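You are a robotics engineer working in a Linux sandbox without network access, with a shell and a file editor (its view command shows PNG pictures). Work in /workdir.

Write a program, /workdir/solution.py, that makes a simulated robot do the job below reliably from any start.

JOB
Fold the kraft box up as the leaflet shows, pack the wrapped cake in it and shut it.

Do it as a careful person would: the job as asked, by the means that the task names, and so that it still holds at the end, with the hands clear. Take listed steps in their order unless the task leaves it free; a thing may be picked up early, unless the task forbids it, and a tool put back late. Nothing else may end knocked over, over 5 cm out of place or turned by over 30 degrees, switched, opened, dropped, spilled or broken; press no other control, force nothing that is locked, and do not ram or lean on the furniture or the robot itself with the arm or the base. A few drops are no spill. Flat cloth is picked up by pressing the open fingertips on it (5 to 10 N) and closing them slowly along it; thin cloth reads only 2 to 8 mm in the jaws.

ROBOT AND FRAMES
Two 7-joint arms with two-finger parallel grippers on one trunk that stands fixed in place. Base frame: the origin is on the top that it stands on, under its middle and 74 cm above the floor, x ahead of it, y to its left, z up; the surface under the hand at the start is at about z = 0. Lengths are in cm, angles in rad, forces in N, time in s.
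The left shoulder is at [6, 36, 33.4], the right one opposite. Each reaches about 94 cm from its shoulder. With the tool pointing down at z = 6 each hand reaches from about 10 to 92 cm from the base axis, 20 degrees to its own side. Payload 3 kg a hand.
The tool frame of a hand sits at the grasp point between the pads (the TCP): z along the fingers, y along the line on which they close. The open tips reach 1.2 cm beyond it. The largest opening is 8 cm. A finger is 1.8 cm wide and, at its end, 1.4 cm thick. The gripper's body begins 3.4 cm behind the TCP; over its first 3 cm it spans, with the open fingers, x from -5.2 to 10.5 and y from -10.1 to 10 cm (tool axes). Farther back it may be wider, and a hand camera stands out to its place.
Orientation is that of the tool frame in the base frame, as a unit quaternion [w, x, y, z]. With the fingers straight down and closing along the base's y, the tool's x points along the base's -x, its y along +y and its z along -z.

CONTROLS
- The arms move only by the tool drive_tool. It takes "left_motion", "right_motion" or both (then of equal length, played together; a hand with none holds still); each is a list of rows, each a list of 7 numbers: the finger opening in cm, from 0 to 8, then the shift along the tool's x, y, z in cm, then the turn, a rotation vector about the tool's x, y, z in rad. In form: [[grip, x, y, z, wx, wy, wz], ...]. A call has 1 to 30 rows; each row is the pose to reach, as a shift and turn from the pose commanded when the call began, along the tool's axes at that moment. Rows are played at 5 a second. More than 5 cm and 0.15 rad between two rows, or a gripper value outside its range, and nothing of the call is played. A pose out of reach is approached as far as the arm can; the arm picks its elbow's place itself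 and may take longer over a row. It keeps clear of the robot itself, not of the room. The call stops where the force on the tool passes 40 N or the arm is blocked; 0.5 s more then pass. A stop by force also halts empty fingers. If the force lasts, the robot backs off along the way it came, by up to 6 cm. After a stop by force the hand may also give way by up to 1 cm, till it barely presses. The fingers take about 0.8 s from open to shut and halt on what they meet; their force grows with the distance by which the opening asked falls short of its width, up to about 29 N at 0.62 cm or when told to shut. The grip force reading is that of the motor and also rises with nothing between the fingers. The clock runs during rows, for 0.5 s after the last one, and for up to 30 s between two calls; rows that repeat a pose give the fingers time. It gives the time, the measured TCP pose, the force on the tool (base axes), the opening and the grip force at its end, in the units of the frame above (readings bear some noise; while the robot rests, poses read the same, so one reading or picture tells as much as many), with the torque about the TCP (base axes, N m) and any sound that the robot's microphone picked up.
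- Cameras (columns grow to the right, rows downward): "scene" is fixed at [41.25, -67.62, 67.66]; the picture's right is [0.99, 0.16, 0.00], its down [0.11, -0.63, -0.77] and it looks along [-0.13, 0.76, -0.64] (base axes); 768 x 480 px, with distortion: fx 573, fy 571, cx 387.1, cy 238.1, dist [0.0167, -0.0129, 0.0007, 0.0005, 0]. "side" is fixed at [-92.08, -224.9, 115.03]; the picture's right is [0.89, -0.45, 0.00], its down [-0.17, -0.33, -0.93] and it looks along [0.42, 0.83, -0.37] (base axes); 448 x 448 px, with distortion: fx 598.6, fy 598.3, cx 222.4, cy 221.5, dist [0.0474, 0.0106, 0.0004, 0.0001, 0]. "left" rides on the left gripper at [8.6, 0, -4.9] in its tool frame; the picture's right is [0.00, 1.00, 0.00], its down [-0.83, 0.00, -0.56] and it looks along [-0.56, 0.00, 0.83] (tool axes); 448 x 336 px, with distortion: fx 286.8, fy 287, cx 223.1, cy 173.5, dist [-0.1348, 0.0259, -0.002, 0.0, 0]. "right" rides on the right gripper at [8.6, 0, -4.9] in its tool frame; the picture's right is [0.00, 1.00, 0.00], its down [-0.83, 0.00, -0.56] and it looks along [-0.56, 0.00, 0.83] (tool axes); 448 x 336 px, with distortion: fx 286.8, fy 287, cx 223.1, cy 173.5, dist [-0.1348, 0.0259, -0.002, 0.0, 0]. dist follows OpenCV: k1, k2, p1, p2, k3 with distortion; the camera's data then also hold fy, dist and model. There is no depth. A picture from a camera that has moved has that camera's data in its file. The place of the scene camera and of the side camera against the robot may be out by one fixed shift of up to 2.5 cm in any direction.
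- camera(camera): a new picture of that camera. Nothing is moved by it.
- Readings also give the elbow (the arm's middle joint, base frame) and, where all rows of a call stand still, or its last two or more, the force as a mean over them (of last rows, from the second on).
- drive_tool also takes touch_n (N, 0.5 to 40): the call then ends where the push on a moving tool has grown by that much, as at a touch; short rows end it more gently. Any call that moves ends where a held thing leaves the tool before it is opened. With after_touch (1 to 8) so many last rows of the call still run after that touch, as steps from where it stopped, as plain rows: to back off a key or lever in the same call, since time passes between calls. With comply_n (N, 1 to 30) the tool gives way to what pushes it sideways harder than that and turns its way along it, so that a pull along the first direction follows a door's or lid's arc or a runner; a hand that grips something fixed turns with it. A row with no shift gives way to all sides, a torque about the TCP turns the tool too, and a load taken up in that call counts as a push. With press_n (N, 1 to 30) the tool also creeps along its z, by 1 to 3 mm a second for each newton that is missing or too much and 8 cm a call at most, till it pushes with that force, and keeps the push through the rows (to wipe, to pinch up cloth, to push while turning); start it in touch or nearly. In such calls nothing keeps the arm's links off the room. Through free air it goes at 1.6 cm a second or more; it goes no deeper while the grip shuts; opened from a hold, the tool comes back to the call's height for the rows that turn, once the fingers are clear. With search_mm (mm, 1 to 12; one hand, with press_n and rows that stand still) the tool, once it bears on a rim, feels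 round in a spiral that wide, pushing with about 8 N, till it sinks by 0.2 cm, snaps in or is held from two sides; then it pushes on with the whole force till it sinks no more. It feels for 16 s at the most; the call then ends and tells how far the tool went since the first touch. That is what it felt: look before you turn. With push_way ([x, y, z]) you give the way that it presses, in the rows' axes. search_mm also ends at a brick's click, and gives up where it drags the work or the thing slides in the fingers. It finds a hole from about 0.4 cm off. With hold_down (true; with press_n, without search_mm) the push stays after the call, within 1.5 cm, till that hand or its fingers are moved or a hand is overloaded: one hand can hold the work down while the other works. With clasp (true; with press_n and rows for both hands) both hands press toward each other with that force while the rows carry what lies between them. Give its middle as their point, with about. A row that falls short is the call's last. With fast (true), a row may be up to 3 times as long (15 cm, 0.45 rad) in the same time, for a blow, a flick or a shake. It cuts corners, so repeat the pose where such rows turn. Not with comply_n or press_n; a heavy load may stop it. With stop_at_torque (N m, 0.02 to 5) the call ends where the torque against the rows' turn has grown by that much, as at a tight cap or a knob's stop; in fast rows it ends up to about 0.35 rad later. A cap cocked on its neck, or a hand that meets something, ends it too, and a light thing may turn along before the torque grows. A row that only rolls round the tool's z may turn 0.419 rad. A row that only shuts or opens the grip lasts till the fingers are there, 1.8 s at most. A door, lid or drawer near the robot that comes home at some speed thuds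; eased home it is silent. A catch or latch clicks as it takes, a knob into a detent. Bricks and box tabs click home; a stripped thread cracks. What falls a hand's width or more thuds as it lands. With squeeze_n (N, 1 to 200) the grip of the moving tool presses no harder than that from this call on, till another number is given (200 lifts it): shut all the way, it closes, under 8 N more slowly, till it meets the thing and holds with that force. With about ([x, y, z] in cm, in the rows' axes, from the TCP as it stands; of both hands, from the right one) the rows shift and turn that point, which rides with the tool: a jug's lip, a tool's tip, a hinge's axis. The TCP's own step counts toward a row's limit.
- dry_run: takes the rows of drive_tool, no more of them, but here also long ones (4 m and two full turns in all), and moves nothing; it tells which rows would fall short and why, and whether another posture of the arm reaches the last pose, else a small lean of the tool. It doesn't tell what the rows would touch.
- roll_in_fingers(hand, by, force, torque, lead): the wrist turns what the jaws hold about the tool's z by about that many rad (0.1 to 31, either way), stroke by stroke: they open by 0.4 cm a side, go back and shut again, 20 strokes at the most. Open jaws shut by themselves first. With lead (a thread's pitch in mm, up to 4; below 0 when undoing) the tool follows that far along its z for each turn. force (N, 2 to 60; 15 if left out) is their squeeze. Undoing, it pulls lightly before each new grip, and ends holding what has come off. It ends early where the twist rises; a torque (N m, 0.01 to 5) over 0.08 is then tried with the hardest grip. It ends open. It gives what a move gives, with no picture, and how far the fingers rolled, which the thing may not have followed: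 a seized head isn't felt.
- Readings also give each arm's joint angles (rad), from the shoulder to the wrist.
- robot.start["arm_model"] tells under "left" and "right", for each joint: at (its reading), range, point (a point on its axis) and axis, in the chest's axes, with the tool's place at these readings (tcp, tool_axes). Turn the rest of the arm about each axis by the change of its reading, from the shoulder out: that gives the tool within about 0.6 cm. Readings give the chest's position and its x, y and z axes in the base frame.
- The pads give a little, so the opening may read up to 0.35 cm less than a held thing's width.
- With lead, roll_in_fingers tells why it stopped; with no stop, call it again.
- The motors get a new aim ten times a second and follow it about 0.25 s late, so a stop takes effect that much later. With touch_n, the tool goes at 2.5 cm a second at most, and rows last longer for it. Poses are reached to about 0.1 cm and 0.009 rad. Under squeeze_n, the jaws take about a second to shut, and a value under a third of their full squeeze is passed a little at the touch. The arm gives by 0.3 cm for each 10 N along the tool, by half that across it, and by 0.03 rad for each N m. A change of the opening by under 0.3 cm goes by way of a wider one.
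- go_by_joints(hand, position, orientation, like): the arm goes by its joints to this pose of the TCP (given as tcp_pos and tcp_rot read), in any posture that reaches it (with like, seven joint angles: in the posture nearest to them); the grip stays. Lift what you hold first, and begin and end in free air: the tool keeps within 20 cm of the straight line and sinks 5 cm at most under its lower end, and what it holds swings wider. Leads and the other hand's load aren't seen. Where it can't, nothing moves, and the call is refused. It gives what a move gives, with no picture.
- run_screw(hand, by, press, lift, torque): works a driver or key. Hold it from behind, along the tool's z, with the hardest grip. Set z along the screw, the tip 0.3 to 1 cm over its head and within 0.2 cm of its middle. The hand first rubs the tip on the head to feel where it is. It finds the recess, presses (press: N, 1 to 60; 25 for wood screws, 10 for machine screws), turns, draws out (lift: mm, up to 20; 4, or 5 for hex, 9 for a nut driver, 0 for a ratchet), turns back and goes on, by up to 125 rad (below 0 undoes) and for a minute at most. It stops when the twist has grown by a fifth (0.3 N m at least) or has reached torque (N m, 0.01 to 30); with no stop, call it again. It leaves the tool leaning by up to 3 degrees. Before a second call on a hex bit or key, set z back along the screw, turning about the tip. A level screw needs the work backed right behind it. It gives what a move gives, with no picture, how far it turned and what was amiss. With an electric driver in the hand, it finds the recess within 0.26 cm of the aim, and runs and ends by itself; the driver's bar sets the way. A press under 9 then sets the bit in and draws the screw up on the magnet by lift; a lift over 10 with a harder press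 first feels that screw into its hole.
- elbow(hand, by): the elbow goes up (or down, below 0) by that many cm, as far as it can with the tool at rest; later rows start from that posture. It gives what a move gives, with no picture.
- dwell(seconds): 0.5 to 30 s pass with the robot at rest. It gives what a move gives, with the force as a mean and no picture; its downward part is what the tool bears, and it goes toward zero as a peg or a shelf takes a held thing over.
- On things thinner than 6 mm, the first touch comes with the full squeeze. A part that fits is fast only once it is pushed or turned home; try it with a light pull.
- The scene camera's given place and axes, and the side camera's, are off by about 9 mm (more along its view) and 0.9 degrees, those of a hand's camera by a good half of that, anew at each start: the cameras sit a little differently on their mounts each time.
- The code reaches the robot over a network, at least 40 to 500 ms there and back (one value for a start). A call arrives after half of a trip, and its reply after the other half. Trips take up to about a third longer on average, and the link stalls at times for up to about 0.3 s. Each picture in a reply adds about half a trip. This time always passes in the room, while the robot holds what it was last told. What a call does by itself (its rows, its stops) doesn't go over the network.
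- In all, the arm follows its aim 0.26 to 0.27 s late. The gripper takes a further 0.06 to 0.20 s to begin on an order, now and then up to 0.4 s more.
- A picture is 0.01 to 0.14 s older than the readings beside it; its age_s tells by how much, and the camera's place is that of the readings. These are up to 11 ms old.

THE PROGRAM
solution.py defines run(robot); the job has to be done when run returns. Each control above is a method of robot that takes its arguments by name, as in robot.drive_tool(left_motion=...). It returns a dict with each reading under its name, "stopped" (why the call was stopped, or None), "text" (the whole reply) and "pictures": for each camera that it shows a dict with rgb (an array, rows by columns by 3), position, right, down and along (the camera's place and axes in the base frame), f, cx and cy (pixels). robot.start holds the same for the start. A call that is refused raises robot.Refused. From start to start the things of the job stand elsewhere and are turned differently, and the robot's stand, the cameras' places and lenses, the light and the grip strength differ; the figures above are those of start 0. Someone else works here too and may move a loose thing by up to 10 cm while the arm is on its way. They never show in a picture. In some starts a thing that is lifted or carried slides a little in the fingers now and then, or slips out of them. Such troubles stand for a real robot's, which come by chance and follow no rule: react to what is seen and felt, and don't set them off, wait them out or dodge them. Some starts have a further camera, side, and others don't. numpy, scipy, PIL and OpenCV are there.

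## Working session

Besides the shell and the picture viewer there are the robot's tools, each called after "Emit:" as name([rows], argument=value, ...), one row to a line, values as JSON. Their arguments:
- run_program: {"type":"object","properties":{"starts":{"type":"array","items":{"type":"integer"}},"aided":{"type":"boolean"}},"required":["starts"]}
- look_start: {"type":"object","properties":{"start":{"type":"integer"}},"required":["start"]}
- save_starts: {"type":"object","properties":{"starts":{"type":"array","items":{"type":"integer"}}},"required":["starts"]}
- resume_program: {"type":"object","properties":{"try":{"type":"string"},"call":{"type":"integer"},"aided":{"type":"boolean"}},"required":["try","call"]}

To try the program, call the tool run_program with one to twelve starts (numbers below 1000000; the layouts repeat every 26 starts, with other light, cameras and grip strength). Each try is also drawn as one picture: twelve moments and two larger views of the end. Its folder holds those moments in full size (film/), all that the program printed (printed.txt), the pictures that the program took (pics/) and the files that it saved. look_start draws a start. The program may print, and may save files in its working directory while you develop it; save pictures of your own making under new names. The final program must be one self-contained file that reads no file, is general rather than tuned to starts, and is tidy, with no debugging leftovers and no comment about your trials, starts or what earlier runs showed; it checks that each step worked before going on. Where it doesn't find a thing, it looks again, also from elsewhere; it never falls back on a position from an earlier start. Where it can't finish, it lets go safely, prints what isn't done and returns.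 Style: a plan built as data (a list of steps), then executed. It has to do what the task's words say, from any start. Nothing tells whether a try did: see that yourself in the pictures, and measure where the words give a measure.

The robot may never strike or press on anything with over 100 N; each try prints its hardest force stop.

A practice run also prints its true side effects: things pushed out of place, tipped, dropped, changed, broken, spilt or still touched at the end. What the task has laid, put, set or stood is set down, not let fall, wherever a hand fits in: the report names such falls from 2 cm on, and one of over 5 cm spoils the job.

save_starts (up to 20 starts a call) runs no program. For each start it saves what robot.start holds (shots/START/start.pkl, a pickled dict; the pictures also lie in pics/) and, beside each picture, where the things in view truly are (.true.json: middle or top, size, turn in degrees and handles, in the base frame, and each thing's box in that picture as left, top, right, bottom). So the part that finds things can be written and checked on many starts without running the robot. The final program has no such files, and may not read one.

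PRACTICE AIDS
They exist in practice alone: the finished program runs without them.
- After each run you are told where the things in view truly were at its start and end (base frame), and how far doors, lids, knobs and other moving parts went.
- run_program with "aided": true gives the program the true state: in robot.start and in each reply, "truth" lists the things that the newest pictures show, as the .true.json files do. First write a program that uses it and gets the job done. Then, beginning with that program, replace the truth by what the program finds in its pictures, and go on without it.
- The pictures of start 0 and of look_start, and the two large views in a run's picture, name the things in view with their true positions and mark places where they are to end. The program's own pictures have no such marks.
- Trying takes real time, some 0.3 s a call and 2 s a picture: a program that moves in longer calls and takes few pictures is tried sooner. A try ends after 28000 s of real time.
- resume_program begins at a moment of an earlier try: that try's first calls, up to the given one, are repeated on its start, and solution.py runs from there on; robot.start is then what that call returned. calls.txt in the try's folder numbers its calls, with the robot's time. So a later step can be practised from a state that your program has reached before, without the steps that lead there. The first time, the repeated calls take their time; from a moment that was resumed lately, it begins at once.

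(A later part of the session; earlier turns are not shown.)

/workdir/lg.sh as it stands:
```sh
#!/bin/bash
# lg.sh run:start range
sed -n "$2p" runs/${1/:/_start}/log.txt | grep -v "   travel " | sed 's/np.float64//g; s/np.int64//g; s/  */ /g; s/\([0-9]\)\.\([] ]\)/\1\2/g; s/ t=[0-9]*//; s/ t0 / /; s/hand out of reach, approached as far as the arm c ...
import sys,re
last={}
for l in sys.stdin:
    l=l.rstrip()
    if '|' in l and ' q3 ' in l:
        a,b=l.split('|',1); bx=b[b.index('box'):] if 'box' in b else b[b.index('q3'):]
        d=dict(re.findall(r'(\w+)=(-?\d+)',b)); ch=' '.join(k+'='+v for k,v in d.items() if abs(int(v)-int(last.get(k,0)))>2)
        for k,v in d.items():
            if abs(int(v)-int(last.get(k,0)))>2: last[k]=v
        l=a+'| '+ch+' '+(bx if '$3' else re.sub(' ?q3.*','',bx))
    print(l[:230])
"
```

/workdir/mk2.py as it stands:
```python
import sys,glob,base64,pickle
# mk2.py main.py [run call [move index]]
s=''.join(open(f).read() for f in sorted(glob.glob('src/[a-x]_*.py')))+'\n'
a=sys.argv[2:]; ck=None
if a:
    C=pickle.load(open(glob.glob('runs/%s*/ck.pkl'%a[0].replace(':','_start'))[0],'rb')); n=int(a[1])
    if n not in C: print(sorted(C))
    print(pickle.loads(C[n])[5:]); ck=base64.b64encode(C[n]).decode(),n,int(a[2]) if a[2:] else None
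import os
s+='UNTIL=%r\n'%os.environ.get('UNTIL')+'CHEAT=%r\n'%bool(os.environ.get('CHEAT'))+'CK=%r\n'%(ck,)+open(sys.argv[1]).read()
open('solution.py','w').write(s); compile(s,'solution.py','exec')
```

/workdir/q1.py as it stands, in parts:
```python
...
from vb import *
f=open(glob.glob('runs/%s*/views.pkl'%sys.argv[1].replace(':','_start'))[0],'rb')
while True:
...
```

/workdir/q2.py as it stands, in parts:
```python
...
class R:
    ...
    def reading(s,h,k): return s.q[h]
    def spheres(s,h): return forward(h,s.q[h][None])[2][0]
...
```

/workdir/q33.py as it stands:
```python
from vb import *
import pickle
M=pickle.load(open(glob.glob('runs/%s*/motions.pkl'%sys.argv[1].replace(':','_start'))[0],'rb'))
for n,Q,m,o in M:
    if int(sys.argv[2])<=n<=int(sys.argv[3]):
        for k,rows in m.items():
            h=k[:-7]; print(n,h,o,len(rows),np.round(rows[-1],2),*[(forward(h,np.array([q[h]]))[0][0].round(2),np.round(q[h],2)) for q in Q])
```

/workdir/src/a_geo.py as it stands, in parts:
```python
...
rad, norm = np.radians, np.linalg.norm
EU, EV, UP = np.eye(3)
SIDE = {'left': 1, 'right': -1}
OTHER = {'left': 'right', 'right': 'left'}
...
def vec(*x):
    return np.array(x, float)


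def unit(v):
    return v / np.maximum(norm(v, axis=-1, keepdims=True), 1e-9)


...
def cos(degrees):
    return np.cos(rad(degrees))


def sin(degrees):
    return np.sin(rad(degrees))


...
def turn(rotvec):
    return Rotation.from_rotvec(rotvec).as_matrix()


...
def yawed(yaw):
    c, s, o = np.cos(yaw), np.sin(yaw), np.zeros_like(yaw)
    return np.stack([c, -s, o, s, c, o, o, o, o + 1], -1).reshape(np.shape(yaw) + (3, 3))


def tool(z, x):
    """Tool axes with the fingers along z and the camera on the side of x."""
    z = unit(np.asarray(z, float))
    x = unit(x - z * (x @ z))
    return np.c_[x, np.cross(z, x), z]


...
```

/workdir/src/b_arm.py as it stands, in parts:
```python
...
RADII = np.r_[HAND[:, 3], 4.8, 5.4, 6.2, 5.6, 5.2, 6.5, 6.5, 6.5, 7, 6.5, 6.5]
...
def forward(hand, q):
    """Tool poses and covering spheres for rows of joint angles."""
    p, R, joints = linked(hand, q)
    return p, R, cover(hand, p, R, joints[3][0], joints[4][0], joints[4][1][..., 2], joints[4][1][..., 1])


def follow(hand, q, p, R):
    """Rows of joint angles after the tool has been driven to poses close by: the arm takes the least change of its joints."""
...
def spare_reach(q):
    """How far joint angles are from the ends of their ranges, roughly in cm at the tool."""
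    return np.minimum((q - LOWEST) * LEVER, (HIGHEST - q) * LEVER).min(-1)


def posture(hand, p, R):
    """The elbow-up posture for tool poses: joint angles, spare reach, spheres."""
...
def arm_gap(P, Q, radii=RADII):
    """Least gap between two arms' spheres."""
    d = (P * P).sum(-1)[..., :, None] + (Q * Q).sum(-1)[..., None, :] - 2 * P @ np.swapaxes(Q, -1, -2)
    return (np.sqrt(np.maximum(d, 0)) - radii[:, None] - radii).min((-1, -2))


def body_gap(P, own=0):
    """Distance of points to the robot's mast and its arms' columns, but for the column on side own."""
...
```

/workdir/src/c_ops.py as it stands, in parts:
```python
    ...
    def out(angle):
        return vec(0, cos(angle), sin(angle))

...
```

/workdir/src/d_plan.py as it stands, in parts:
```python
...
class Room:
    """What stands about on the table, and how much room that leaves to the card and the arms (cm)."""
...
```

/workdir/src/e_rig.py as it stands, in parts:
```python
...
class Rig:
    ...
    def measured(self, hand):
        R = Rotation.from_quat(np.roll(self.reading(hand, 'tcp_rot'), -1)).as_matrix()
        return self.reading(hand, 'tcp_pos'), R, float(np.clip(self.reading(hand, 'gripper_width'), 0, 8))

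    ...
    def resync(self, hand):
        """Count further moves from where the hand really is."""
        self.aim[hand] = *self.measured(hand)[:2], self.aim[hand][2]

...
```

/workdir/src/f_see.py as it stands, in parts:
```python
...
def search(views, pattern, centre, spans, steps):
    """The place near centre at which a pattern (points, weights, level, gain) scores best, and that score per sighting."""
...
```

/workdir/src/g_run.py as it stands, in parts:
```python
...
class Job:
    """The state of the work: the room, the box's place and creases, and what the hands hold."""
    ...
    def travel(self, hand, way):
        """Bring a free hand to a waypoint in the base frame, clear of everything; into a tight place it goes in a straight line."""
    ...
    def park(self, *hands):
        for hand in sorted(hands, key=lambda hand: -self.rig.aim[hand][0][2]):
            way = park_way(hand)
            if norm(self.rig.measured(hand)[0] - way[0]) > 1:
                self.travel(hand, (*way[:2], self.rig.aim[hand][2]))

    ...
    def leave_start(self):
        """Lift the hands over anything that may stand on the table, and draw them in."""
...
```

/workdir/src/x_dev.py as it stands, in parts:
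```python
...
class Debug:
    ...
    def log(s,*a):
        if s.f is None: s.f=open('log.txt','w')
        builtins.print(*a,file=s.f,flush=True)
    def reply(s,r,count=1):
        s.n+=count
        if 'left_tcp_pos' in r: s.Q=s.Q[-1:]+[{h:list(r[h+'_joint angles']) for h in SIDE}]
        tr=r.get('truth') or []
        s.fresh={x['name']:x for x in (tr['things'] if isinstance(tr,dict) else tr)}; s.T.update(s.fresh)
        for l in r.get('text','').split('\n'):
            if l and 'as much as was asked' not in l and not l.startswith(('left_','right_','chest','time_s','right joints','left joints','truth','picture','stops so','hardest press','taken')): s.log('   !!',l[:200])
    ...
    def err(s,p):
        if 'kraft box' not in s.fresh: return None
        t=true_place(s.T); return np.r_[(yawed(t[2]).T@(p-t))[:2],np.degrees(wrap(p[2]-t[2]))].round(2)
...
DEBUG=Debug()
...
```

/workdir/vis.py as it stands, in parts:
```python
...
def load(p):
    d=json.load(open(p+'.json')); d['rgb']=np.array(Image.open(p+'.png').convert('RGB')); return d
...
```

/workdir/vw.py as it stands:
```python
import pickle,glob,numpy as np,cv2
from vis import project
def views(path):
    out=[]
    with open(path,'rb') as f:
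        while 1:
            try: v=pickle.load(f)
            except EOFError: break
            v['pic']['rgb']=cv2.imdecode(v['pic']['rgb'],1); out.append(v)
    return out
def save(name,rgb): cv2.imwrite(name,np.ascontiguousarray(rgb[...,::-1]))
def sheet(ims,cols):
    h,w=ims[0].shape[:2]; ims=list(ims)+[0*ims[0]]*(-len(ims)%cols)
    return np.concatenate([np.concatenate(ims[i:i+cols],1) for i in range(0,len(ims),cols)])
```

```bash
cd /workdir && for d in runs/069_* runs/070_*; do s=${d##*start}; r=${d:5:3}; echo "$r:$s $(grep -A0 '^== .* ((.*[0-9]), -\?3.5' $d/log.txt | head -1 | cut -c1-50)"; grep -m1 -A5 "^[0-9 ]* bear " $d/log.txt | grep -v "wait\|!!\|??" | sed -E 's/ +/ /g; s/ t=.*//; s/ (lfe|rfe|lw|rw|lbe|rbe)=-?[0-9]+//g' | cut -c1-130 | sed -n 2,4p; done
```

```text
069:52 == right ((1, 25, -1), 3.5, 1) spare 2.2 [(('left'
182 go l [ 4.6 12.7 23.5] F [-1. 0. -1.] g=0.18 | B=62 F=152 L=7 T=26 box [ 0.1 -0.6 0.2] t2
184 go l [ 4.7 27.6 7.9] F [-1. 9. 1.] g=0.18 | B=22 F=153 L=-18 T=58 box [ 0.1 -0.4 0.2] t0
185 go l [ 4.7 25.7 7.1] F [-0. 3. 1.] g=0.18 | B=46 F=153 L=-60 T=74 box [ 0.1 -0.5 0.2] t0
069:55 == right ((1, 25, -1), 3.5, 1) spare 1.8 [(('left'
185 go l [ 4.2 12.6 23.4] F [ 1. 1. -3.] g=0.17 | B=63 F=150 L=8 T=26 box [ 0. -0.6 0.1] t2
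187 go l [ 4.2 27.6 7.8] F [-1. 8. 1.] g=0.17 | B=23 F=151 L=-20 T=58 box [ 0. -0.3 0.1] t0
188 go l [ 4.2 25.7 6.9] F [-0. 2. -0.] g=0.19 | B=46 F=151 L=-60 T=74 box [ 0. -0.4 0.1] t0
069:56 == left ((-1, 25, -1), -3.5, -1) spare 1.3 [(('rig
217 go r [-4.7 12.5 23.4] F [-1. 1. -2.] g=0.18 | B=64 F=151 L=8 T=25 box [ 0.1 -0.7 -0.2] t2
219 go r [-4.9 27.6 7.9] F [-0. 7. 2.] g=0.18 | B=24 F=152 L=-21 T=57 box [ 0.1 -0.5 -0.2] t0
220 go r [-4.8 25.6 7. ] F [ 1. 3. -0.] g=0.16 | B=49 F=151 L=-62 T=74 box [ 0.1 -0.6 -0.2] t0
069:58 == right ((1, 25, -1), 3.5, 1) spare 1.7 [(('left'
218 go l [ 4.6 12.6 23.7] F [-0. -0. -1.] g=0.17 | B=62 F=152 L=7 T=25 box [-0.1 -0.8 0.4] t3
220 go l [ 4.3 27.7 8.1] F [ 0. 10. 2.] g=0.20 | B=19 F=152 L=-12 T=54 box [-0. -0.4 -0.6] t0
221 go l [ 4.4 25.6 7.1] F [-1. 3. 1.] g=0.16 | B=47 F=152 L=-60 T=74 box [-0. -0.5 -0.6] t0
069:63 == left ((-1, 25, -1), -3.5, 1) spare 1.6 [(('righ
196 go r [-4.5 12.9 23.5] F [-1. 0. -2.] g=0.15 | B=66 F=150 lo=-2 L=4 T=27 box [ 0.3 -0.6 2. ] t1
198 go r [-4.3 27.8 7.8] F [-1. 7. 2.] g=0.16 | B=23 F=151 lo=-2 L=-21 T=58 box [ 0.6 -0.3 1. ] t0
199 go r [-4.3 25.8 7. ] F [-1. 3. 0.] g=0.15 | B=46 F=151 lo=-2 L=-61 T=74 box [ 0.6 -0.4 1. ] t0
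069:66 
069:67 == right ((1, 25, -1), 3.5, 1) spare 2.3 [(('left'
193 go l [ 4.3 12.7 23.3] F [ 1. 1. -1.] g=0.17 | B=64 F=152 L=8 T=26 box [-0.2 -0.4 -1.4] t1
195 go l [ 3.9 27.7 7.7] F [ 0. 10. 2.] g=0.17 | B=18 F=153 L=-14 T=56 box [-0.1 -0.1 -1.4] t0
196 go l [ 3.8 25.6 6.7] F [1. 3. 1.] g=0.17 | B=45 F=153 L=-59 T=75 box [-0.2 -0.2 -1.4] t0
069:68 == right ((1, 25, -1), 3.5, 1) spare 1.3 [(('left'
283 go l [ 4. 12.7 23.5] F [ 0. 1. -1.] g=0.15 | B=64 F=149 L=8 T=25 box [ 0.1 -0.8 -0.9] t1
285 go l [ 4.2 27.8 8. ] F [ 2. 12. 1.] g=0.16 | B=16 F=150 L=-9 T=54 box [-0.2 -0.4 0.1] t0
286 go l [ 4.2 25.8 7.2] F [1. 4. 0.] g=0.15 | B=45 F=150 L=-58 T=73 box [-0.2 -0.4 0.1] t0
069:69 == left ((-1, 25, -1), -3.5, 1) spare 1.7 [(('righ
220 go r [-4.1 12.9 23.6] F [ 1. 0. -2.] g=0.17 | B=62 F=152 L=7 T=26 box [-0.1 -0.8 0.1] t3
222 go r [-4. 27.7 8. ] F [-0. 8. 1.] g=0.17 | B=23 F=152 L=-19 T=56 box [-0.1 -0.4 0.1] t0
223 go r [-3.9 25.9 7.1] F [-0. 4. -0.] g=0.14 | B=46 F=151 L=-59 T=73 box [-0.1 -0.6 0.1] t0
069:71 == left ((-1, 25, -1), -3.5, 1) spare 2.1 [(('righ
185 go r [-4.6 13.1 23.6] F [-1. -0. -2.] g=0.15 | B=62 F=151 L=8 T=26 box [-0. -0.9 0.2] t2
187 go r [-4.8 28.1 7.8] F [0. 9. 2.] g=0.18 | B=18 F=152 L=-13 T=56 box [-0. -0.6 0.2] t0
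188 go r [-4.6 26. 6.9] F [-1. 3. -0.] g=0.16 | B=46 F=151 L=-60 T=74 box [-0. -0.7 0.2] t0
069:73 == right ((1, 25, -1), 3.5, 1) spare 2.0 [(('left'
185 go l [ 4.5 12.5 23.3] F [ 0. -1. -2.] g=0.14 | B=64 F=152 L=8 T=26 box [-0. -0.4 -0.4] t1
187 go l [ 4.4 27.1 7.7] F [1. 5. 0.] g=0.14 | B=32 F=152 L=-34 T=62 box [ 0. -0.3 -0.4] t0
188 go l [ 4.5 25.3 6.9] F [1. 2. 0.] g=0.14 | B=49 F=152 L=-64 T=76 box [-0. -0.4 -0.4] t0
069:79 == left ((-1, 25, -1), -3.5, 1) spare 1.7 [(('righ
187 go r [-4.4 12.9 23.5] F [ 2. 1. -1.] g=0.16 | B=62 F=151 L=8 T=26 box [-0. -0.7 -0.5] t2
189 go r [-4.4 27.9 7.7] F [-1. 8. 1.] g=0.16 | B=19 F=152 L=-15 T=56 box [-0.2 -0.5 -0.5] t0
190 go r [-4.1 25.7 6.8] F [-0. 4. 1.] g=0.16 | B=46 F=152 L=-61 T=75 box [-0.1 -0.5 -0.5] t0
070:100 == left ((-1, 25, -1), -3.5, 1) spare 1.5 [(('righ
193 go r [-4.6 12.5 23.5] F [ 1. -0. -2.] g=0.14 | B=64 F=153 L=7 T=26 box [ 0.4 -0.2 1.8] t1
195 go r [-4.2 27.5 7.8] F [-0. 8. 2.] g=0.14 | B=21 F=154 L=-18 T=56 box [0.6 0. 1.8] t0
196 go r [-4.1 25.5 7. ] F [-0. 4. 0.] g=0.14 | B=46 F=154 L=-59 T=74 box [ 0.5 -0. 1.8] t0
070:101 == left ((-1, 25, -1), -3.5, 1) spare 1.8 [(('righ
181 go r [-4.5 12.6 23.5] F [ 1. -0. -2.] g=0.18 | B=63 F=152 L=7 T=26 box [-0.1 -0.7 -0.7] t2
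183 go r [-4.4 27.7 8.2] F [-0. 9. 1.] g=0.23 | B=16 F=152 L=-9 T=54 box [-0.1 -0.4 -0.7] t0
184 go r [-4.5 25.6 7.1] F [0. 3. 0.] g=0.19 | B=47 F=152 L=-60 T=74 box [-0.1 -0.5 -0.7] t0
070:103 == left ((-1, 25, -1), -3.5, 1) spare 1.6 [(('righ
236 go r [-4.4 12.7 23.6] F [ 1. 0. -2.] g=0.18 | B=62 F=154 L=7 T=27 box [ 0.7 -0.1 3.3] t3
238 go r [-3.9 27.4 7.9] F [-1. 5. 1.] g=0.36 | B=12 F=154 L=-5 T=58 box [0.7 0. 2.3] t0
239 go r [-3.9 25.7 7.1] F [-0. 3. 0.] g=0.19 | B=43 F=154 L=-55 T=73 box [0.7 0.1 2.3] t0
070:78 == right ((1, 25, -1), 3.5, -1) spare 2.2 [(('left
184 go l [ 3.9 12.9 23.5] F [-1. -0. -2.] g=0.15 | B=62 F=151 L=7 T=26 box [ 0.2 -0.8 0.4] t3
186 go l [ 3.8 27.6 7.9] F [ 1. 10. 1.] g=0.21 | B=18 F=152 L=-12 T=54 box [ 0.3 -0.5 0.4] t0
187 go l [ 3.7 25.8 7. ] F [0. 3. 0.] g=0.20 | B=46 F=152 L=-57 T=73 box [ 0.3 -0.6 0.4] t0
070:80 == left ((-1, 25, -1), -3.5, -1) spare 1.7 [(('rig
256 go r [-4.2 12.9 23.6] F [-1. 1. -2.] g=0.18 | B=62 F=151 L=8 T=26 box [-0.2 -1. -0.7] t2
258 go r [-4.5 27.9 8. ] F [-0. 9. 2.] g=0.18 | B=22 F=151 L=-18 T=57 box [-0.1 -0.7 -0.7] t0
259 go r [-4.3 25.9 7. ] F [ 1. 4. -1.] g=0.18 | B=47 F=151 L=-60 T=74 box [-0.1 -0.8 -0.7] t0
070:85 == left ((-1, 25, -1), -3.5, 1) spare 1.4 [(('righ
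222 go r [-4.6 12.7 23.6] F [ 0. 1. -2.] g=0.17 | B=62 F=152 L=8 T=26 box [ 0. -0.6 -0.4] t2
224 go r [-4.7 27.8 7.9] F [-0. 9. 2.] g=0.23 | B=14 F=152 L=-6 T=54 box [ 0.1 -0.4 -0.4] t0
225 go r [-4.6 25.9 7.1] F [-0. 4. 0.] g=0.17 | B=44 F=152 L=-56 T=73 box [ 0. -0.5 -0.4] t0
070:88 
070:89 == left ((-1, 25, -1), -3.5, -1) spare 1.4 [(('rig
184 go r [-4.4 12.7 23.4] F [ 1. 0. -2.] g=0.16 | B=63 F=152 L=7 T=26 box [ 0. -0.6 -0.1] t2
186 go r [-4.5 27.6 7.9] F [-1. 8. 2.] g=0.18 | B=15 F=153 L=-8 T=53 box [ 0.1 -0.2 -0.1] t0
187 go r [-4.5 25.8 7.1] F [-1. 3. -1.] g=0.14 | B=44 F=153 L=-56 T=73 box [ 0. -0.3 -0.1] t0
070:90 == right ((1, 25, -1), -3.5, 1) spare 2.0 [(('left
191 go l [ 4.6 12.5 23.5] F [-2. 0. -2.] g=0.19 | B=63 F=151 L=8 T=26 box [-0. -0.6 0. ] t2
193 go l [ 4.5 27.6 7.8] F [ 3. 10. 1.] g=0.18 | B=19 F=153 L=-15 T=56 box [ 0.1 -0.2 0. ] t0
194 go l [ 4.5 25.6 6.9] F [ 1. 3. -1.] g=0.17 | B=46 F=153 L=-59 T=75 box [ 0.1 -0.3 0. ] t0
070:92 == right ((1, 25, -1), 3.5, 1) spare 0.6 [(('left'
189 go l [ 4.2 12.9 23.4] F [-0. -1. -1.] g=0.16 | B=63 F=150 L=8 T=26 box [ 0.1 -0.9 0.2] t2
191 go l [ 4.4 27.8 7.8] F [0. 9. 3.] g=0.16 | B=20 F=150 L=-15 T=55 box [ 0. -0.6 0.2] t0
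192 go l [ 4.2 25.8 7. ] F [1. 2. 0.] g=0.16 | B=47 F=150 L=-60 T=74 box [ 0. -0.7 0.2] t0
070:94 == right ((1, 25, -1), 3.5, 1) spare 1.4 [(('left'
288 go l [ 4.3 12.7 23.6] F [-1. 1. 2.] g=0.12 | B=45 F=148 L=36 T=19 box [-0.2 -0.8 0.2] t0
290 go l [ 4.7 27.6 8. ] F [ 0. 10. 2.] g=0.39 | F=150 L=7 T=66 box [-0.1 -0.5 1.3] t0
291 go l [ 4.5 25.9 7.1] F [ 0. 10. 2.] g=0.73 | F=151 L=1 T=89 box [-0.1 -0.4 0.9] t0
070:95 == left ((-1, 25, -1), -3.5, -1) spare 1.6 [(('rig
229 go r [-4.4 12.7 23.5] F [ 0. 0. -1.] g=0.16 | B=63 F=151 L=7 T=25 box [-0. -0.8 0.3] t3
231 go r [-4.7 27.6 7.7] F [-1. 6. 1.] g=0.17 | B=24 F=152 L=-23 T=58 box [-0. -0.5 -0.7] t0
232 go r [-4.6 25.7 7.1] F [0. 3. 1.] g=0.16 | B=48 F=152 L=-61 T=73 box [-0.1 -0.6 -0.7] t0
```

```bash
cd /workdir && for s in 85 80; do echo "## $s"; grep -B5 -A2 "passed its limit" runs/070_start$s/log.txt | sed -E 's/ +/ /g; s/ t=.*//' | cut -c1-250; done; echo; grep -n "FAILED" runs/070_start89/log.txt | head -2; ./lg.sh 070:89 460,490 | cut -c1-200
```

```text
## 85
 89 press l [0.2 4.9 1.7] F [ 3. -0. 9.] g=3.95 | box [-0.2 0. -0.1] t0
 travel right 0 [[16.9, 6.7, 34.2, 34.6, 19.2, 12.0], [26.4, 18.1, 5.6, 3.1, 12.2, 12.0]] 
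 fits glance *3.44/0.79 sd 0.52 err [-0.08 -0.11 -0.31] 
 92 enter r [ -3.1 -17. 6.3] F [-1. 0. 0.] g=0.00 | box [-0.1 -0.1 -0.3] t0
 93 feel r [ -3. -14.2 0.7] F [ 0. -2. -1.] g=0.00 | F=6 box [-0.1 -0.1 -0.3] t0
 !! stopped in row 6 (left hand): the force on the tool passed its limit at 40 N (the readings are from after the stop); the commanded pose is now the measured one
 ?? arms 9.6 21/22 | l body 2.4 #22 at [14. -1. 16.] q [ 1.77 0.71 -0.54 2.26 -0.68 -0.15 1.31] | r body 22.1 #24 at [ 36. -15. 38.] q [ 0.34 0.37 0.09 2.45 0.1 0.74 -2.96]
FAILED a hand was stopped on its way
--
511 go l [-7.3 0.1 5.6] F [ 2. -6. 18.] g=2.65 | B=85 F=76 lbe=90 lfe=90 li=116 lw=-7 lo=90 lt=27 L=-63 rbe=90 ri=93 rt=86 T=53 box [-0.2 0.6 -1. ] t0
512 go l [-7.7 0.2 5.1] F [ 2. 0. 12.] g=2.39 | B=85 F=76 lbe=90 lfe=90 li=121 lw=-7 lo=90 lt=31 L=-63 rbe=90 ri=93 rt=86 T=53 box [0.2 0.7 0. ] t0
513 squeezed l [-8.3 0.2 4.8] F [-1. -1. 5.] g=0.67 | B=85 F=77 lbe=90 lfe=90 li=129 lw=-7 lo=90 lt=48 L=-63 rbe=90 ri=93 rt=86 T=53 box [-0. 0.6 0. ] t0
 ?? arms 5.2 17/10 | l body 8.4 #22 at [17. -3. 26.] q [ 1.16 0.38 -0.06 2.46 0.09 0.3 -0.07] | r body 13.2 #15 at [ 30. -29. 26.] q [ 0.71 -0.16 -0.39 2.7 0.12 1.08 -0.3 ]
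515 pushed l [-8.2 0.1 4.9] F [-0. 0. 2.] g=0.88 | B=85 F=79 lbe=90 lfe=90 li=124 lw=-7 lo=90 lt=51 L=-63 rbe=90 ri=93 rt=86 T=53 box [0. 0.7 0. ] t0
 !! stopped in row 7 (left hand): the force on the tool passed its limit at 40 N (the readings are from after the stop); the commanded pose is now the measured one
 ?? arms 5.1 18/10 | l body 7.7 #22 at [17. -3. 25.] q [ 1.15 0.4 -0.06 2.45 0.09 0.28 -0.07] | r body 13.2 #15 at [ 30. -29. 26.] q [ 0.71 -0.16 -0.39 2.7 0.12 1.08 -0.3 ]
516 borne l [-8.2 0.3 4.3] F [-0. -1. 2.] g=0.93 | B=85 F=80 lbe=90 lfe=90 li=125 lw=-7 lo=90 lt=50 L=-63 rbe=90 ri=93 ro=90 T=53 box [0. 0.7 0. ] t0
## 80
103 press r [6. 5.1 1.7] F [-2. 1. 11.] g=4.01 | box [-0. 0.1 0.3] t0
 travel left 0 [[16.8, 6.7, 47.7, 34.7, 35.6, 12.0], [25.9, 17.0, 5.6, 3.1, 15.2, 12.0]] 
 fits glance *2.87/0.93 sd 0.56 err [ 0.12 -0.13 -0.31] 
107 enter l [ 5.8 -17. 6.3] F [ 0. 0. -0.] g=0.00 | box [ 0.1 -0.1 -0.3] t0
108 feel l [ 5.9 -14.1 0.9] F [ 1. -1. -1.] g=0.00 | F=6 box [ 0.1 -0.1 -0.3] t0
 !! stopped in row 13 (left hand): the force on the tool passed its limit at 40 N (the readings are from after the stop); the commanded pose is now the measured one
 ?? arms 6.0 12/15 | l body 17.2 #22 at [29. -4. 30.] q [ 0.75 0.38 0.17 2.38 0.61 0.56 -2.34] | r body 2.7 #22 at [ 16. -21. 23.] q [ 0.82 0.29 0.42 2.89 -2.27 0.8 -0.1 ]
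FAILED a hand was stopped on its way

471:FAILED there is no clear way for an arm
479:FAILED there is no clear way for an arm
 fits find *4.02/0.95 3.73/0.86 3.78/0.87 sd 0.21 err [-0.01 -0.15 0.13]
CK 568 shut_lid {'front': 89, 'tuck': 55, ('front ear', 1): 90, ('front ear', -1): 90, 'back': 87, 'lid': -85, ('back ear', 1): 90, ('back ear', -1): 90, ('outer', 1): 90, ('top', 1): 90, ('inner', 1)
== left (-1,) spare 1.3 [(('left', ('tuck', -1, 25, 1)), array([ 23., -10., 651]))]
 tray 0.77 [13.9 18.5 56.1]
 cake 0.00 [-9.33 30.08 34.07]
 fits find *6.09/0.82 sd 0.76 err [-0.06 0.04 0.39]
 fits find *11.79/0.91 sd 0.15 err [ 0.1 -0.31 0.79]
 room here 0.8
FAILED there is no clear way for an arm
 fits find *6.54/0.95 sd 0.16 err [ 0.11 -0.16 0.7 ]
CK 584 shut_lid {'front': 89, 'tuck': 56, ('front ear', 1): 90, ('front ear', -1): 90, 'back': 86, 'lid': -84, ('back ear', 1): 90, ('back ear', -1): 90, ('outer', 1): 90, ('top', 1): 90, ('inner', 1)
== left (-1,) spare 2.8 [(('left', ('front', 0, 0, -1)), array([ 23., -11., 642]))]
 tray 0.79 [13.9 18.7 55.2]
 cake 0.11 [-2.47 9.66 73.24]
FAILED there is no clear way for an arm
 fits find *6.56/0.91 sd 0.22 err [ 0.07 -0 0.47]
CK 589 shut_lid {'front': 89, 'tuck': 56, ('front ear', 1): 90, ('front ear', -1): 90, 'back': 87, 'lid': -85, ('back ear', 1): 90, ('back ear', -1): 90, ('outer', 1): 90, ('top', 1): 90, ('inner', 1)
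== left (-1,) spare 1.0 []
 tray 0.81 [13.4 18.9 56.2]
 cake 0.00 [-9.09 30.11 34.24]
 room here 1.0
FAILED there is no clear way for an arm
 fits find *6.57/0.92 sd 0.21 err [0.05 0.01 0.44]
```

```bash
cd /workdir && ./lg.sh 070:85 44,62 | cut -c1-220; python3 q33.py 070:85 86 96 | cut -c1-330;  ./lg.sh 070:80 28,72 | cut -c1-220;  python3 q33.py 070:80 100 111 | cut -c1-330; sed -n 107,112p runs/070_start80/calls.txt | cut -c1-200
```

```text
 fits glance *11.95/0.85 sd 0.49 err [-0.27 0.06 -0.13]
 86 enter l [0.5 5.1 8.8] F [-0 -0 1] g=4.00 |  box [-0.3 0.1 -0.1]
 ?? arms 20.1 19/30 | l body 2.5 #22 at [14 -1 16] q [ 1.76 0.71 -0.54 2.25 -0.68 -0.15 1.31] | r body 16.9 #28 at [-12 -28 60] q [-0.43 -0.89 -0 2.75 -0 1.28 -0.43]
 89 press l [0.2 4.9 1.7] F [ 3 -0 9] g=3.95 |  box [-0.2 0 -0.1]
 fits glance *3.44/0.79 sd 0.52 err [-0.08 -0.11 -0.31]
 92 enter r [ -3.1 -17 6.3] F [-1 0 0] g=0.00 |  box [-0.1 -0.1 -0.3]
 93 feel r [ -3 -14.2 0.7] F [ 0 -2 -1] g=0.00 | F=6 box [-0.1 -0.1 -0.3]
 !! stopped in row 6 (left hand): the force on the tool passed its limit at 40 N (the readings are from after the stop); the commanded pose is now the measured one
 ?? arms 9.6 21/22 | l body 2.4 #22 at [14 -1 16] q [ 1.77 0.71 -0.54 2.26 -0.68 -0.15 1.31] | r body 22.1 #24 at [ 36 -15 38] q [ 0.34 0.37 0.09 2.45 0.1 0.74 -2.96]
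FAILED a hand was stopped on its way
 fits find 3.89/0.68 *3.94/0.75 3.88/0.67 3.94/0.75 sd 0.35 err [ 0.04 -0.2 0.21]
 fits find 8.37/0.81 *8.39/0.85 sd 0.14 err [-0.08 0.03 -0.01]
CK 103 lift_flap {}
== right ('front', -0.5, -1, (-55, 25, 1, 3.5), True) spare 1.9 []
87 left {} 2 [ 4.    2.45 -0.04  5.81  0.   -0.    0.  ] (array([ 21.92, -18.16,   8.74]), array([ 1.71,  0.48, -0.48,  2.33, -0.72,  0.01,  1.25])) (array([ 22.03, -18.34,   2.19]), array([ 1.76,  0.7 , -0.53,  2.26, -0.69, -0.14,  1.31]))
88 left {'touch_n': 4} 5 [ 4.    0.36 -0.01  0.86  0.   -0.   -0.  ] (array([ 22.03, -18.34,   2.19]), array([ 1.76,  0.7 , -0.53,  2.26, -0.69, -0.14,  1.31])) (array([ 22.21, -18.43,   1.76]), array([ 1.76,  0.71, -0.54,  2.25, -0.68, -0.15,  1.31]))
89 left {'press_n': 12, 'push_way': [0.4221057884730589, -0.002636260989837963, 0.9065427477320254], 'hold_down': True} 1 [4. 0. 0. 0. 0. 0. 0.] (array([ 22.21, -18.43,   1.76]), array([ 1.76,  0.71, -0.54,  2.25, -0.68, -0.15,  1.31])) (array([ 22.19, -18.4 ,   1.65]), array([ 1.76,  0.72, -0.54,  2.25, -0.68, -0.15,  1.31]))
91 right {} 1 [ 0.   -0.02  0.02  0.05  0.    0.    0.  ] (array([ 44.5 , -17.78,   6.39]), array([ 0.31,  0.51,  0.08,  2.11,  0.11,  1.21, -3.  ])) (array([ 44.41, -17.91,   6.26]), array([ 0.31,  0.51,  0.08,  2.12,  0.11,  1.21, -3.  ]))
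93 right {'touch_n': 10} 6 [ 0.    1.32 -0.05  6.23  0.    0.1   0.  ] (array([ 44.41, -17.91,   6.26]), array([ 0.31,  0.51,  0.08,  2.12,  0.11,  1.21, -3.  ])) (array([ 41.6 , -18.17,   0.72]), array([ 0.32,  0.54,  0.09,  2.27,  0.11,  0.91, -3.  ]))
94 right {} 15 [ 0.   -8.46  0.    1.06 -0.    0.21  0.  ] (array([ 41.6 , -18.17,   0.72]), array([ 0.32,  0.54,  0.09,  2.27,  0.11,  0.91, -3.  ])) (array([ 40.62, -18.5 ,   3.64]), array([ 0.34,  0.37,  0.09,  2.45,  0.1 ,  0.74, -2.96]))
95 left {'squeeze_n': 200} 6 [ 5.2  -0.21  0.   -6.45  0.    0.    0.  ] (array([ 21.98, -18.38,   1.81]), array([ 1.77,  0.71, -0.54,  2.26, -0.68, -0.15,  1.31])) (array([ 20.02, -16.66,   7.84]), array([ 1.85,  0.5 , -0.6 ,  2.39, -0.7 , -0.06,  1.28]))
96 right {'squeeze_n': 200} 6 [ 2.5  -0.21  0.   -6.46  0.    0.    0.  ] (array([ 40.58, -18.42,   3.64]), array([ 0.34,  0.37,  0.1 ,  2.45,  0.1 ,  0.74, -2.96])) (array([ 43.  , -18.03,   9.56]), array([ 0.31,  0.26,  0.1 ,  2.4 ,  0.1 ,  0.91, -2.97]))
room [ -43 -106] [ 85 105] [-43 31] {'leaflet': [-33.5, -16.3, 90.6], 'tray': [11.4, 18.1, -84.6], 'cake': [11.4, 18.1, -84.6], 0: [5.5, 55.5, 0.0]}
CK 53 lift_flap {}
== left ('front', 1, 1, (0, 40, -1, 0), True) spare 0.8 [(('left', (0, 0, 0)), array([ 25., -12., 115]))]
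 tray 0.70 [ 11.1 17.8 -85.8]
 cake 0.86 [ 0.02 -0.02 0.37]
 fits glance *13.74/0.54 sd 0.49 err [-0.04 -0 -0.3 ]
 fits find *4.19/0.93 sd 0.22 err [-0.01 0.1 -0.34]
 ?? arms 14.8 23/30 | l body 3.0 #2 at [ 5 -21 10] q [ 1.22 0.59 0.25 2.22 0.41 0.28 -0.1 ] | r body 16.8 #28 at [-12 -28 60] q [-0.43 -0.89 -0 2.75 0 1.28 -0.43]
 fits find *5.11/0.95 sd 0.18 err [ 0.06 -0.05 0.23]
 room here -0.6
== left ('front', 1, 1, (0, 40, -1, 0), True) spare 0.9 [(('right', (12, 0, 270)), array([ 26., -13., 115]))]
 fits glance *11.55/0.73 sd 0.26 err [ 0.02 0.08 -0.2 ]
 ?? arms 30.1 30/23 | l body 16.8 #28 at [-12 28 60] q [-0.43 -0.89 -0 2.75 0 1.28 -0.43] | r body 3.1 #22 at [ 9 -4 23] q [ 0.47 0.51 0.73 2.8 0.52 -0.26 -3 ]
 fits find *4.74/0.87 sd 0.23 err [ 0.04 -0.13 -0.27]
 room here 1.0
 fits glance *14.24/0.51 sd 0.29 err [0.1 0.08 0.31]
 fits find *5.19/0.94 sd 0.17 err [-0.03 0.07 0.09]
100 enter r [6 5.2 8.8] F [ 0 -1 0] g=4.01 |  box [-0 0.1 0.3]
 ?? arms 36.6 29/25 | l body 16.8 #28 at [-12 28 60] q [-0.43 -0.89 -0 2.75 0 1.28 -0.43] | r body 2.9 #22 at [ 16 -21 23] q [ 0.82 0.29 0.42 2.89 -2.27 0.79 -0.1 ]
103 press r [6 5.1 1.7] F [-2 1 11] g=4.01 |  box [-0 0.1 0.3]
 fits glance *2.87/0.93 sd 0.56 err [ 0.12 -0.13 -0.31]
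107 enter l [ 5.8 -17 6.3] F [ 0 0 -0] g=0.00 |  box [ 0.1 -0.1 -0.3]
108 feel l [ 5.9 -14.1 0.9] F [ 1 -1 -1] g=0.00 | F=6 box [ 0.1 -0.1 -0.3]
 !! stopped in row 13 (left hand): the force on the tool passed its limit at 40 N (the readings are from after the stop); the commanded pose is now the measured one
 ?? arms 6.0 12/15 | l body 17.2 #22 at [29 -4 30] q [ 0.75 0.38 0.17 2.38 0.61 0.56 -2.34] | r body 2.7 #22 at [ 16 -21 23] q [ 0.82 0.29 0.42 2.89 -2.27 0.8 -0.1 ]
FAILED a hand was stopped on its way
 !! right : row 5 (row 5: the arm would meet the robot's body; short by 3.1 cm and 0.0 rad)
 ?? arms 12.2 12/15 | l body 18.9 #22 at [31 -3 36] q [ 0.72 0.23 0.14 2.38 0.52 0.71 -2.28] | r body 1.2 #3 at [ 7 -7 14] q [ 0.62 -0.06 0.78 3.03 -2.01 0.58 -0.19]
 fits find 3.14/0.71 *3.56/0.91 sd 0.28 err [ 0.04 -0.14 0.25]
CK 115 lift_flap {'front': 31}
== right ('front', 0, 1, (-30, 40, -1, 0), False) spare 0.7 [(('right', (12, 0, 180)), array([ 22., -15., 115]))]
100 right {} 1 [ 4.    0.03  0.01  0.03  0.   -0.    0.  ] (array([18.72, -9.56,  8.71]), array([ 0.9 , -0.08,  0.34,  2.99, -2.1 ,  0.54, -0.29])) (array([18.81, -9.5 ,  8.77]), array([ 0.9 , -0.08,  0.34,  2.99, -2.1 ,  0.54, -0.3 ]))
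101 right {} 2 [ 4.   -4.05 -0.    4.83  0.    0.    0.  ] (array([18.81, -9.5 ,  8.77]), array([ 0.9 , -0.08,  0.34,  2.99, -2.1 ,  0.54, -0.3 ])) (array([18.73, -9.52,  2.28]), array([ 0.81,  0.26,  0.42,  2.9 , -2.27,  0.77, -0.11]))
102 right {'touch_n': 4} 6 [ 4.   -0.63  0.14  0.79 -0.    0.    0.  ] (array([18.73, -9.52,  2.28]), array([ 0.81,  0.26,  0.42,  2.9 , -2.27,  0.77, -0.11])) (array([18.93, -9.56,  1.73]), array([ 0.82,  0.29,  0.42,  2.89, -2.27,  0.79, -0.1 ]))
103 right {'press_n': 12, 'push_way': [-0.6431828784523155, -0.0021597732737547726, 0.7657095534503926], 'hold_down': True} 1 [4. 0. 0. 0. 0. 0. 0.] (array([18.93, -9.56,  1.73]), array([ 0.82,  0.29,  0.42,  2.89, -2.27,  0.79, -0.1 ])) (array([18.92, -9.52,  1.71]), array([ 0.82,  0.3 ,  0.42,  2.89, -2.28,  0.8 , -0.1 ]))
106 left {} 1 [ 0.    0.01 -0.01 -0.02 -0.    0.   -0.  ] (array([39.25, -0.23,  6.38]), array([ 0.5 ,  0.51,  0.15,  2.15,  0.66,  0.97, -2.58])) (array([39.17, -0.21,  6.32]), array([ 0.5 ,  0.51,  0.15,  2.15,  0.66,  0.96, -2.57]))
108 left {'touch_n': 10} 6 [ 0.    1.4  -0.2   6.16  0.    0.1   0.  ] (array([39.17, -0.21,  6.32]), array([ 0.5 ,  0.51,  0.15,  2.15,  0.66,  0.96, -2.57])) (array([36.57, -1.39,  0.96]), array([ 0.58,  0.59,  0.17,  2.2 ,  0.69,  0.74, -2.58]))
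109 left {} 15 [ 0.   -8.46  0.    1.06 -0.    0.21 -0.  ] (array([36.57, -1.39,  0.96]), array([ 0.58,  0.59,  0.17,  2.2 ,  0.69,  0.74, -2.58])) (array([31.91, -3.45,  5.93]), array([ 0.75,  0.38,  0.17,  2.38,  0.61,  0.56, -2.34]))
110 left {'squeeze_n': 200} 6 [ 2.5  -0.19  0.   -6.46  0.    0.    0.  ] (array([31.91, -3.45,  5.93]), array([ 0.75,  0.38,  0.17,  2.38,  0.61,  0.56, -2.34])) (array([34.07, -2.62, 12.  ]), array([ 0.72,  0.23,  0.14,  2.38,  0.52,  0.71, -2.28]))
111 right {'squeeze_n': 200} 6 [ 5.21  0.32  0.   -6.38  0.    0.    0.  ] (array([18.72, -9.53,  1.75]), array([ 0.82,  0.29,  0.42,  2.89, -2.27,  0.8 , -0.1 ])) (array([ 15.11, -11.34,   6.87]), array([ 0.87, -0.03,  0.52,  3.03, -2.02,  0.62, -0.18]))
107 194.7 s camera
108 200.7 s drive_tool
109 203.8 s drive_tool
110 205.9 s drive_tool
111 208.1 s drive_tool
112 209.7 s drive_tool
```

```bash
cd /workdir && cat vb.py | head -40; cat > q39.py <<'E'
from vb import *
import pickle
f=open(glob.glob('runs/%s*/views.pkl'%sys.argv[1].replace(':','_start'))[0],'rb')
while True:
    try: v=pickle.load(f)
    except EOFError: break
    if int(sys.argv[2])<=v['n']<=int(sys.argv[3]):
        T=v['fresh']; b=T.get('kraft box'); print(v['n'],v['tag'],v['hand'],b and (b['centre'],b['yaw'],b.get('tilt')),(v['place']*[1,1,57.3]).round(1),{k[10:]:x['now'] for k,x in T.items() if 'now' in x and abs(x['now'])>2})
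E
python3 q39.py 070:80 100 120; python3 q39.py 070:85 85 104
```

```text
import sys,time,glob,warnings
from vw import *
warnings.simplefilter('ignore')
exec(''.join(open(f).read() for f in sorted(glob.glob('src/[a-x]_*.py'))).replace('def run(robot)','def _run(robot)'))
np.set_printoptions(suppress=True,precision=2,linewidth=170)
def mkview(v,cams):
    L=v['last']; arms={h:forward(h,np.array(L[h+'_joint angles'])[None])[2][0] for h in SIDE}
    fs=[finger_spheres(vec(*L[h+'_tcp_pos']),Rotation.from_quat(np.roll(L[h+'_tcp_rot'],-1)).as_matrix(),L[h+'_gripper_width']) for h in SIDE]
    w=View(cams[v['hand']],v['pic'],np.concatenate([blockers(arms,v['hand']),*fs])); w.v=v; return w
def undist(w):
    p=w.v['pic']; lens=np.array([[w.f,0,p['cx']],[0,p['fy'],p['cy']],[0,0,1]]); ideal=np.array([[w.f,0,MIDDLE[0]],[0,w.f,MIDDLE[1]],[0,0,1]])
    im=cv2.remap(p['rgb'],*cv2.initUndistortRectifyMap(lens,vec(*p['dist']),None,ideal,CANVAS,cv2.CV_32FC1),cv2.INTER_LINEAR)
    m=np.isnan(w.burnt); im[m]=im[m]*[.6,.6,1]; return im
def draw(w,polys,col=(0,0,255),im=None,k=1):
    im=cv2.resize(undist(w),None,fx=k,fy=k,interpolation=cv2.INTER_CUBIC) if im is None else im
    for c in polys: cv2.polylines(im,[np.int32(np.clip((w.pixels(around(c,1))+.5)*k-.5,-1e4,1e4)*8)],True,col,1,cv2.LINE_AA,3)
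    return im
def tplace(v):
    DEBUG.fresh=v['fresh']; return true_place(v['T'])
def pl(t): return vec(t['centre'][0],t['centre'][1],rad(t['yaw']))
D=vec(1,1,180/np.pi)
107 glance left ([26.1, -12.7, 0.1], 115.0, 0) [ 26.1 -12.9 114.7] {}
115 find left ([25.9, -12.8, 0.1], 115.0, 0) [ 26.2 -12.5 114.5] {'front wall': 31.1}
117 tray left ([25.9, -12.8, 0.1], 115.0, 0) [ 26.  -12.7 115. ] {'front wall': 31.1}
86 glance left ([27.0, -17.5, 0.1], 100.0, 0) [ 26.8 -17.6 100.1] {}
92 glance right ([27.0, -17.6, 0.1], 100.0, 0) [ 27.  -17.8  99.8] {}
99 find right ([25.8, -17.6, 0.1], 99.0, 0) [ 27.1 -17.7  99.7] {'front wall': 11.9}
103 find left ([25.8, -17.6, 0.1], 99.0, 0) [ 27.1 -17.7  99.7] {'front wall': 11.9}
```

```bash
cd /workdir && cat > q40.py <<'E'
import glob,re
for f in sorted(glob.glob('runs/06[6-9]_*/log.txt')+glob.glob('runs/07*/log.txt')):
    L=open(f).read().split('\n'); ch=None; out=[]
    for i,l in enumerate(L):
        if l.startswith('=='): ch=re.match(r"== \w+ \('(front|tuck)', (\S+), (\S+), \(.*?\)(, True)?",l)
        if ch and re.match(r' *\d+ wait',l):
            g=[re.search(r'box \[(.*?)\]',x) for x in (L[i-2],L[i-1])]; F=re.search(r'F \[(.*?)\]',L[i-1])
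            if all(g): out.append('%s%s%s:%.1f'%(ch[1][0],ch[3],'O' if ch[4] else '',float(g[0][1].split()[1])-float(g[1][1].split()[1])))
    print(f[5:-8],*out,end=' | ')
E
python3 q40.py
```

```text
066_start53 t-1:-0.1 f1:0.0 | 066_start54 f1:0.0 f1:0.0 f1:0.0 f1:0.0 | 066_start57 f1:0.0 t1:0.0 | 066_start61 t1:0.0 f1:0.0 f1:0.1 | 066_start64 f1:0.0 t1:0.0 | 066_start72 f1:0.0 f1:0.1 t1:0.0 | 067_start29 t1:0.0 f1:0.0 | 067_start33 | 067_start34 f1:0.0 t1:0.0 | 067_start37 | 067_start39 t1:0.0 f1:0.0 | 067_start41 | 067_start44 | 067_start54 f1:0.0 t1:0.0 | 067_start57 f1:0.0 t1:0.0 | 067_start61 t1:0.0 f1:0.0 | 067_start64 f1:0.0 t1:0.0 | 067_start72 f1:0.0 t1:0.0 | 068_start54 | 069_start52 t-1:0.0 f1:0.0 | 069_start55 t1:0.0 f1:0.0 | 069_start56 f1:0.0 t1:0.0 | 069_start58 f1:0.0 t1:0.1 | 069_start63 f1:0.0 t1:0.0 | 069_start66 | 069_start67 f1:0.0 t1:0.0 | 069_start68 t-1:0.0 f1:0.0 | 069_start69 f1:0.0 t1:0.0 | 069_start71 f1:0.0 t1:0.0 | 069_start73 t-1:0.0 f1:0.0 | 069_start79 t-1:0.0 f1:0.0 | 070_start100 f1O:0.3 t1:0.0 | 070_start101 f1O:0.2 t1:0.0 | 070_start103 f1O:0.2 t1:0.0 | 070_start78 t-1:0.0 f1:-0.1 | 070_start80 f1:0.0 t1:0.0 | 070_start85 f-1O:0.2 t1:0.1 | 070_start88 f1O:0.1 | 070_start89 f1O:0.1 t1:0.0 | 070_start90 f1O:0.1 t1:0.0 | 070_start92 t1:0.0 f1:0.0 | 070_start94 t-1:0.0 f1:0.0 | 070_start95 f1O:0.1 t1:0.0 | 
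```

```bash
cd /workdir && cat > t_p.py <<'E'
import time,traceback
def run(robot):
    DEBUG.reply(robot.start,0); job=Job(robot); rig=job.rig; out=[]
    rng=np.random.default_rng(int(abs(robot.start['left_contact_force'][0])*1000+abs(robot.start['right_tcp_pos'][1])*100))
    job.leave_start(); job.room=Room((-44,-66),(58,66),(-99,99),{'a':(vec(15,0,0),vec(90,200,5.5))})
    def bg(hand,q): return (body_gap(forward(hand,q)[2],SIDE[hand])-RADII)[:,:-2].min(-1)
    def orient(n):
        lean=rad(rng.uniform(0,1,n)**1.3*48); az=rng.uniform(0,2*np.pi,n)
        return turn(lean[:,None]*np.c_[np.cos(az),np.sin(az),0*az])@yawed(rng.uniform(-np.pi,np.pi,n))@tool(-UP,EU)
    t0=time.time()
    for hand in list(SIDE)*1:
      t1=time.time()
      while time.time()-t1<330:
        n=3000; p=np.c_[rng.uniform(-5,32,n),rng.uniform(-40,40,n),rng.uniform(8.5,14,n)+8*(rng.random(n)<0.2)]; R=orient(n)
        q,spare,S=posture(hand,p,R); G=(body_gap(S,SIDE[hand])-RADII)[:,:-2]; g=G.min(-1)
        ok=np.flatnonzero((spare>2)&(g>2.5)&(g<5)&((S[...,2]-RADII).min(-1)>6)&(arm_gap(S,rig.spheres(OTHER[hand]))>5))
        kind=np.digitize(G.argmin(-1)[ok],[2,12,16,20,22]); k=rng.choice(np.unique(kind)) if rng.random()<0.6 else 1
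        if not (kind==k).any(): continue
        i=rng.choice(ok[kind==k])
        try: job.travel(hand,(p[i],R[i],8))
        except Failed as e: DEBUG.log('F',e); continue
        rig.resync(hand); p0,R0,_=rig.measured(hand); q0=rig.reading(hand,'joint angles')
        m=200; d=unit(rng.normal(0,1,(m,3))-0.4*UP)*rng.uniform(6,12,(m,1)); w=rng.normal(0,0.2,(m,3)); Q=np.tile(q0,(m,1)); good=p0[2]+d[:,2]>1.2; least=np.full(m,99.)
        for s in np.linspace(0,1,7)[1:]:
            Q=follow(hand,Q,p0+s*d,R0@turn(s*w)); good&=spare_reach(Q)>1; last=bg(hand,Q)
        for j in np.flatnonzero(good&(last<-2))[:14]:
            rows=[np.r_[8,R0.T@d[j]*s,w[j]*s].tolist() for s in np.arange(1,31)/30]
            try: r=robot.dry_run(**{hand+'_motion':rows})
            except robot.Refused as e: DEBUG.log('refused',e); continue
            out.append((hand,q0,rig.reading(OTHER[hand],'joint angles'),p0,R0,d[j],w[j],r['text']))
        pickle.dump(out,open('probe.pkl','wb'))
      try: job.park(hand)
      except Failed: break
    DEBUG.log('n',len(out))
E
python3 mk2.py t_p.py
```

```text
(no output)
```

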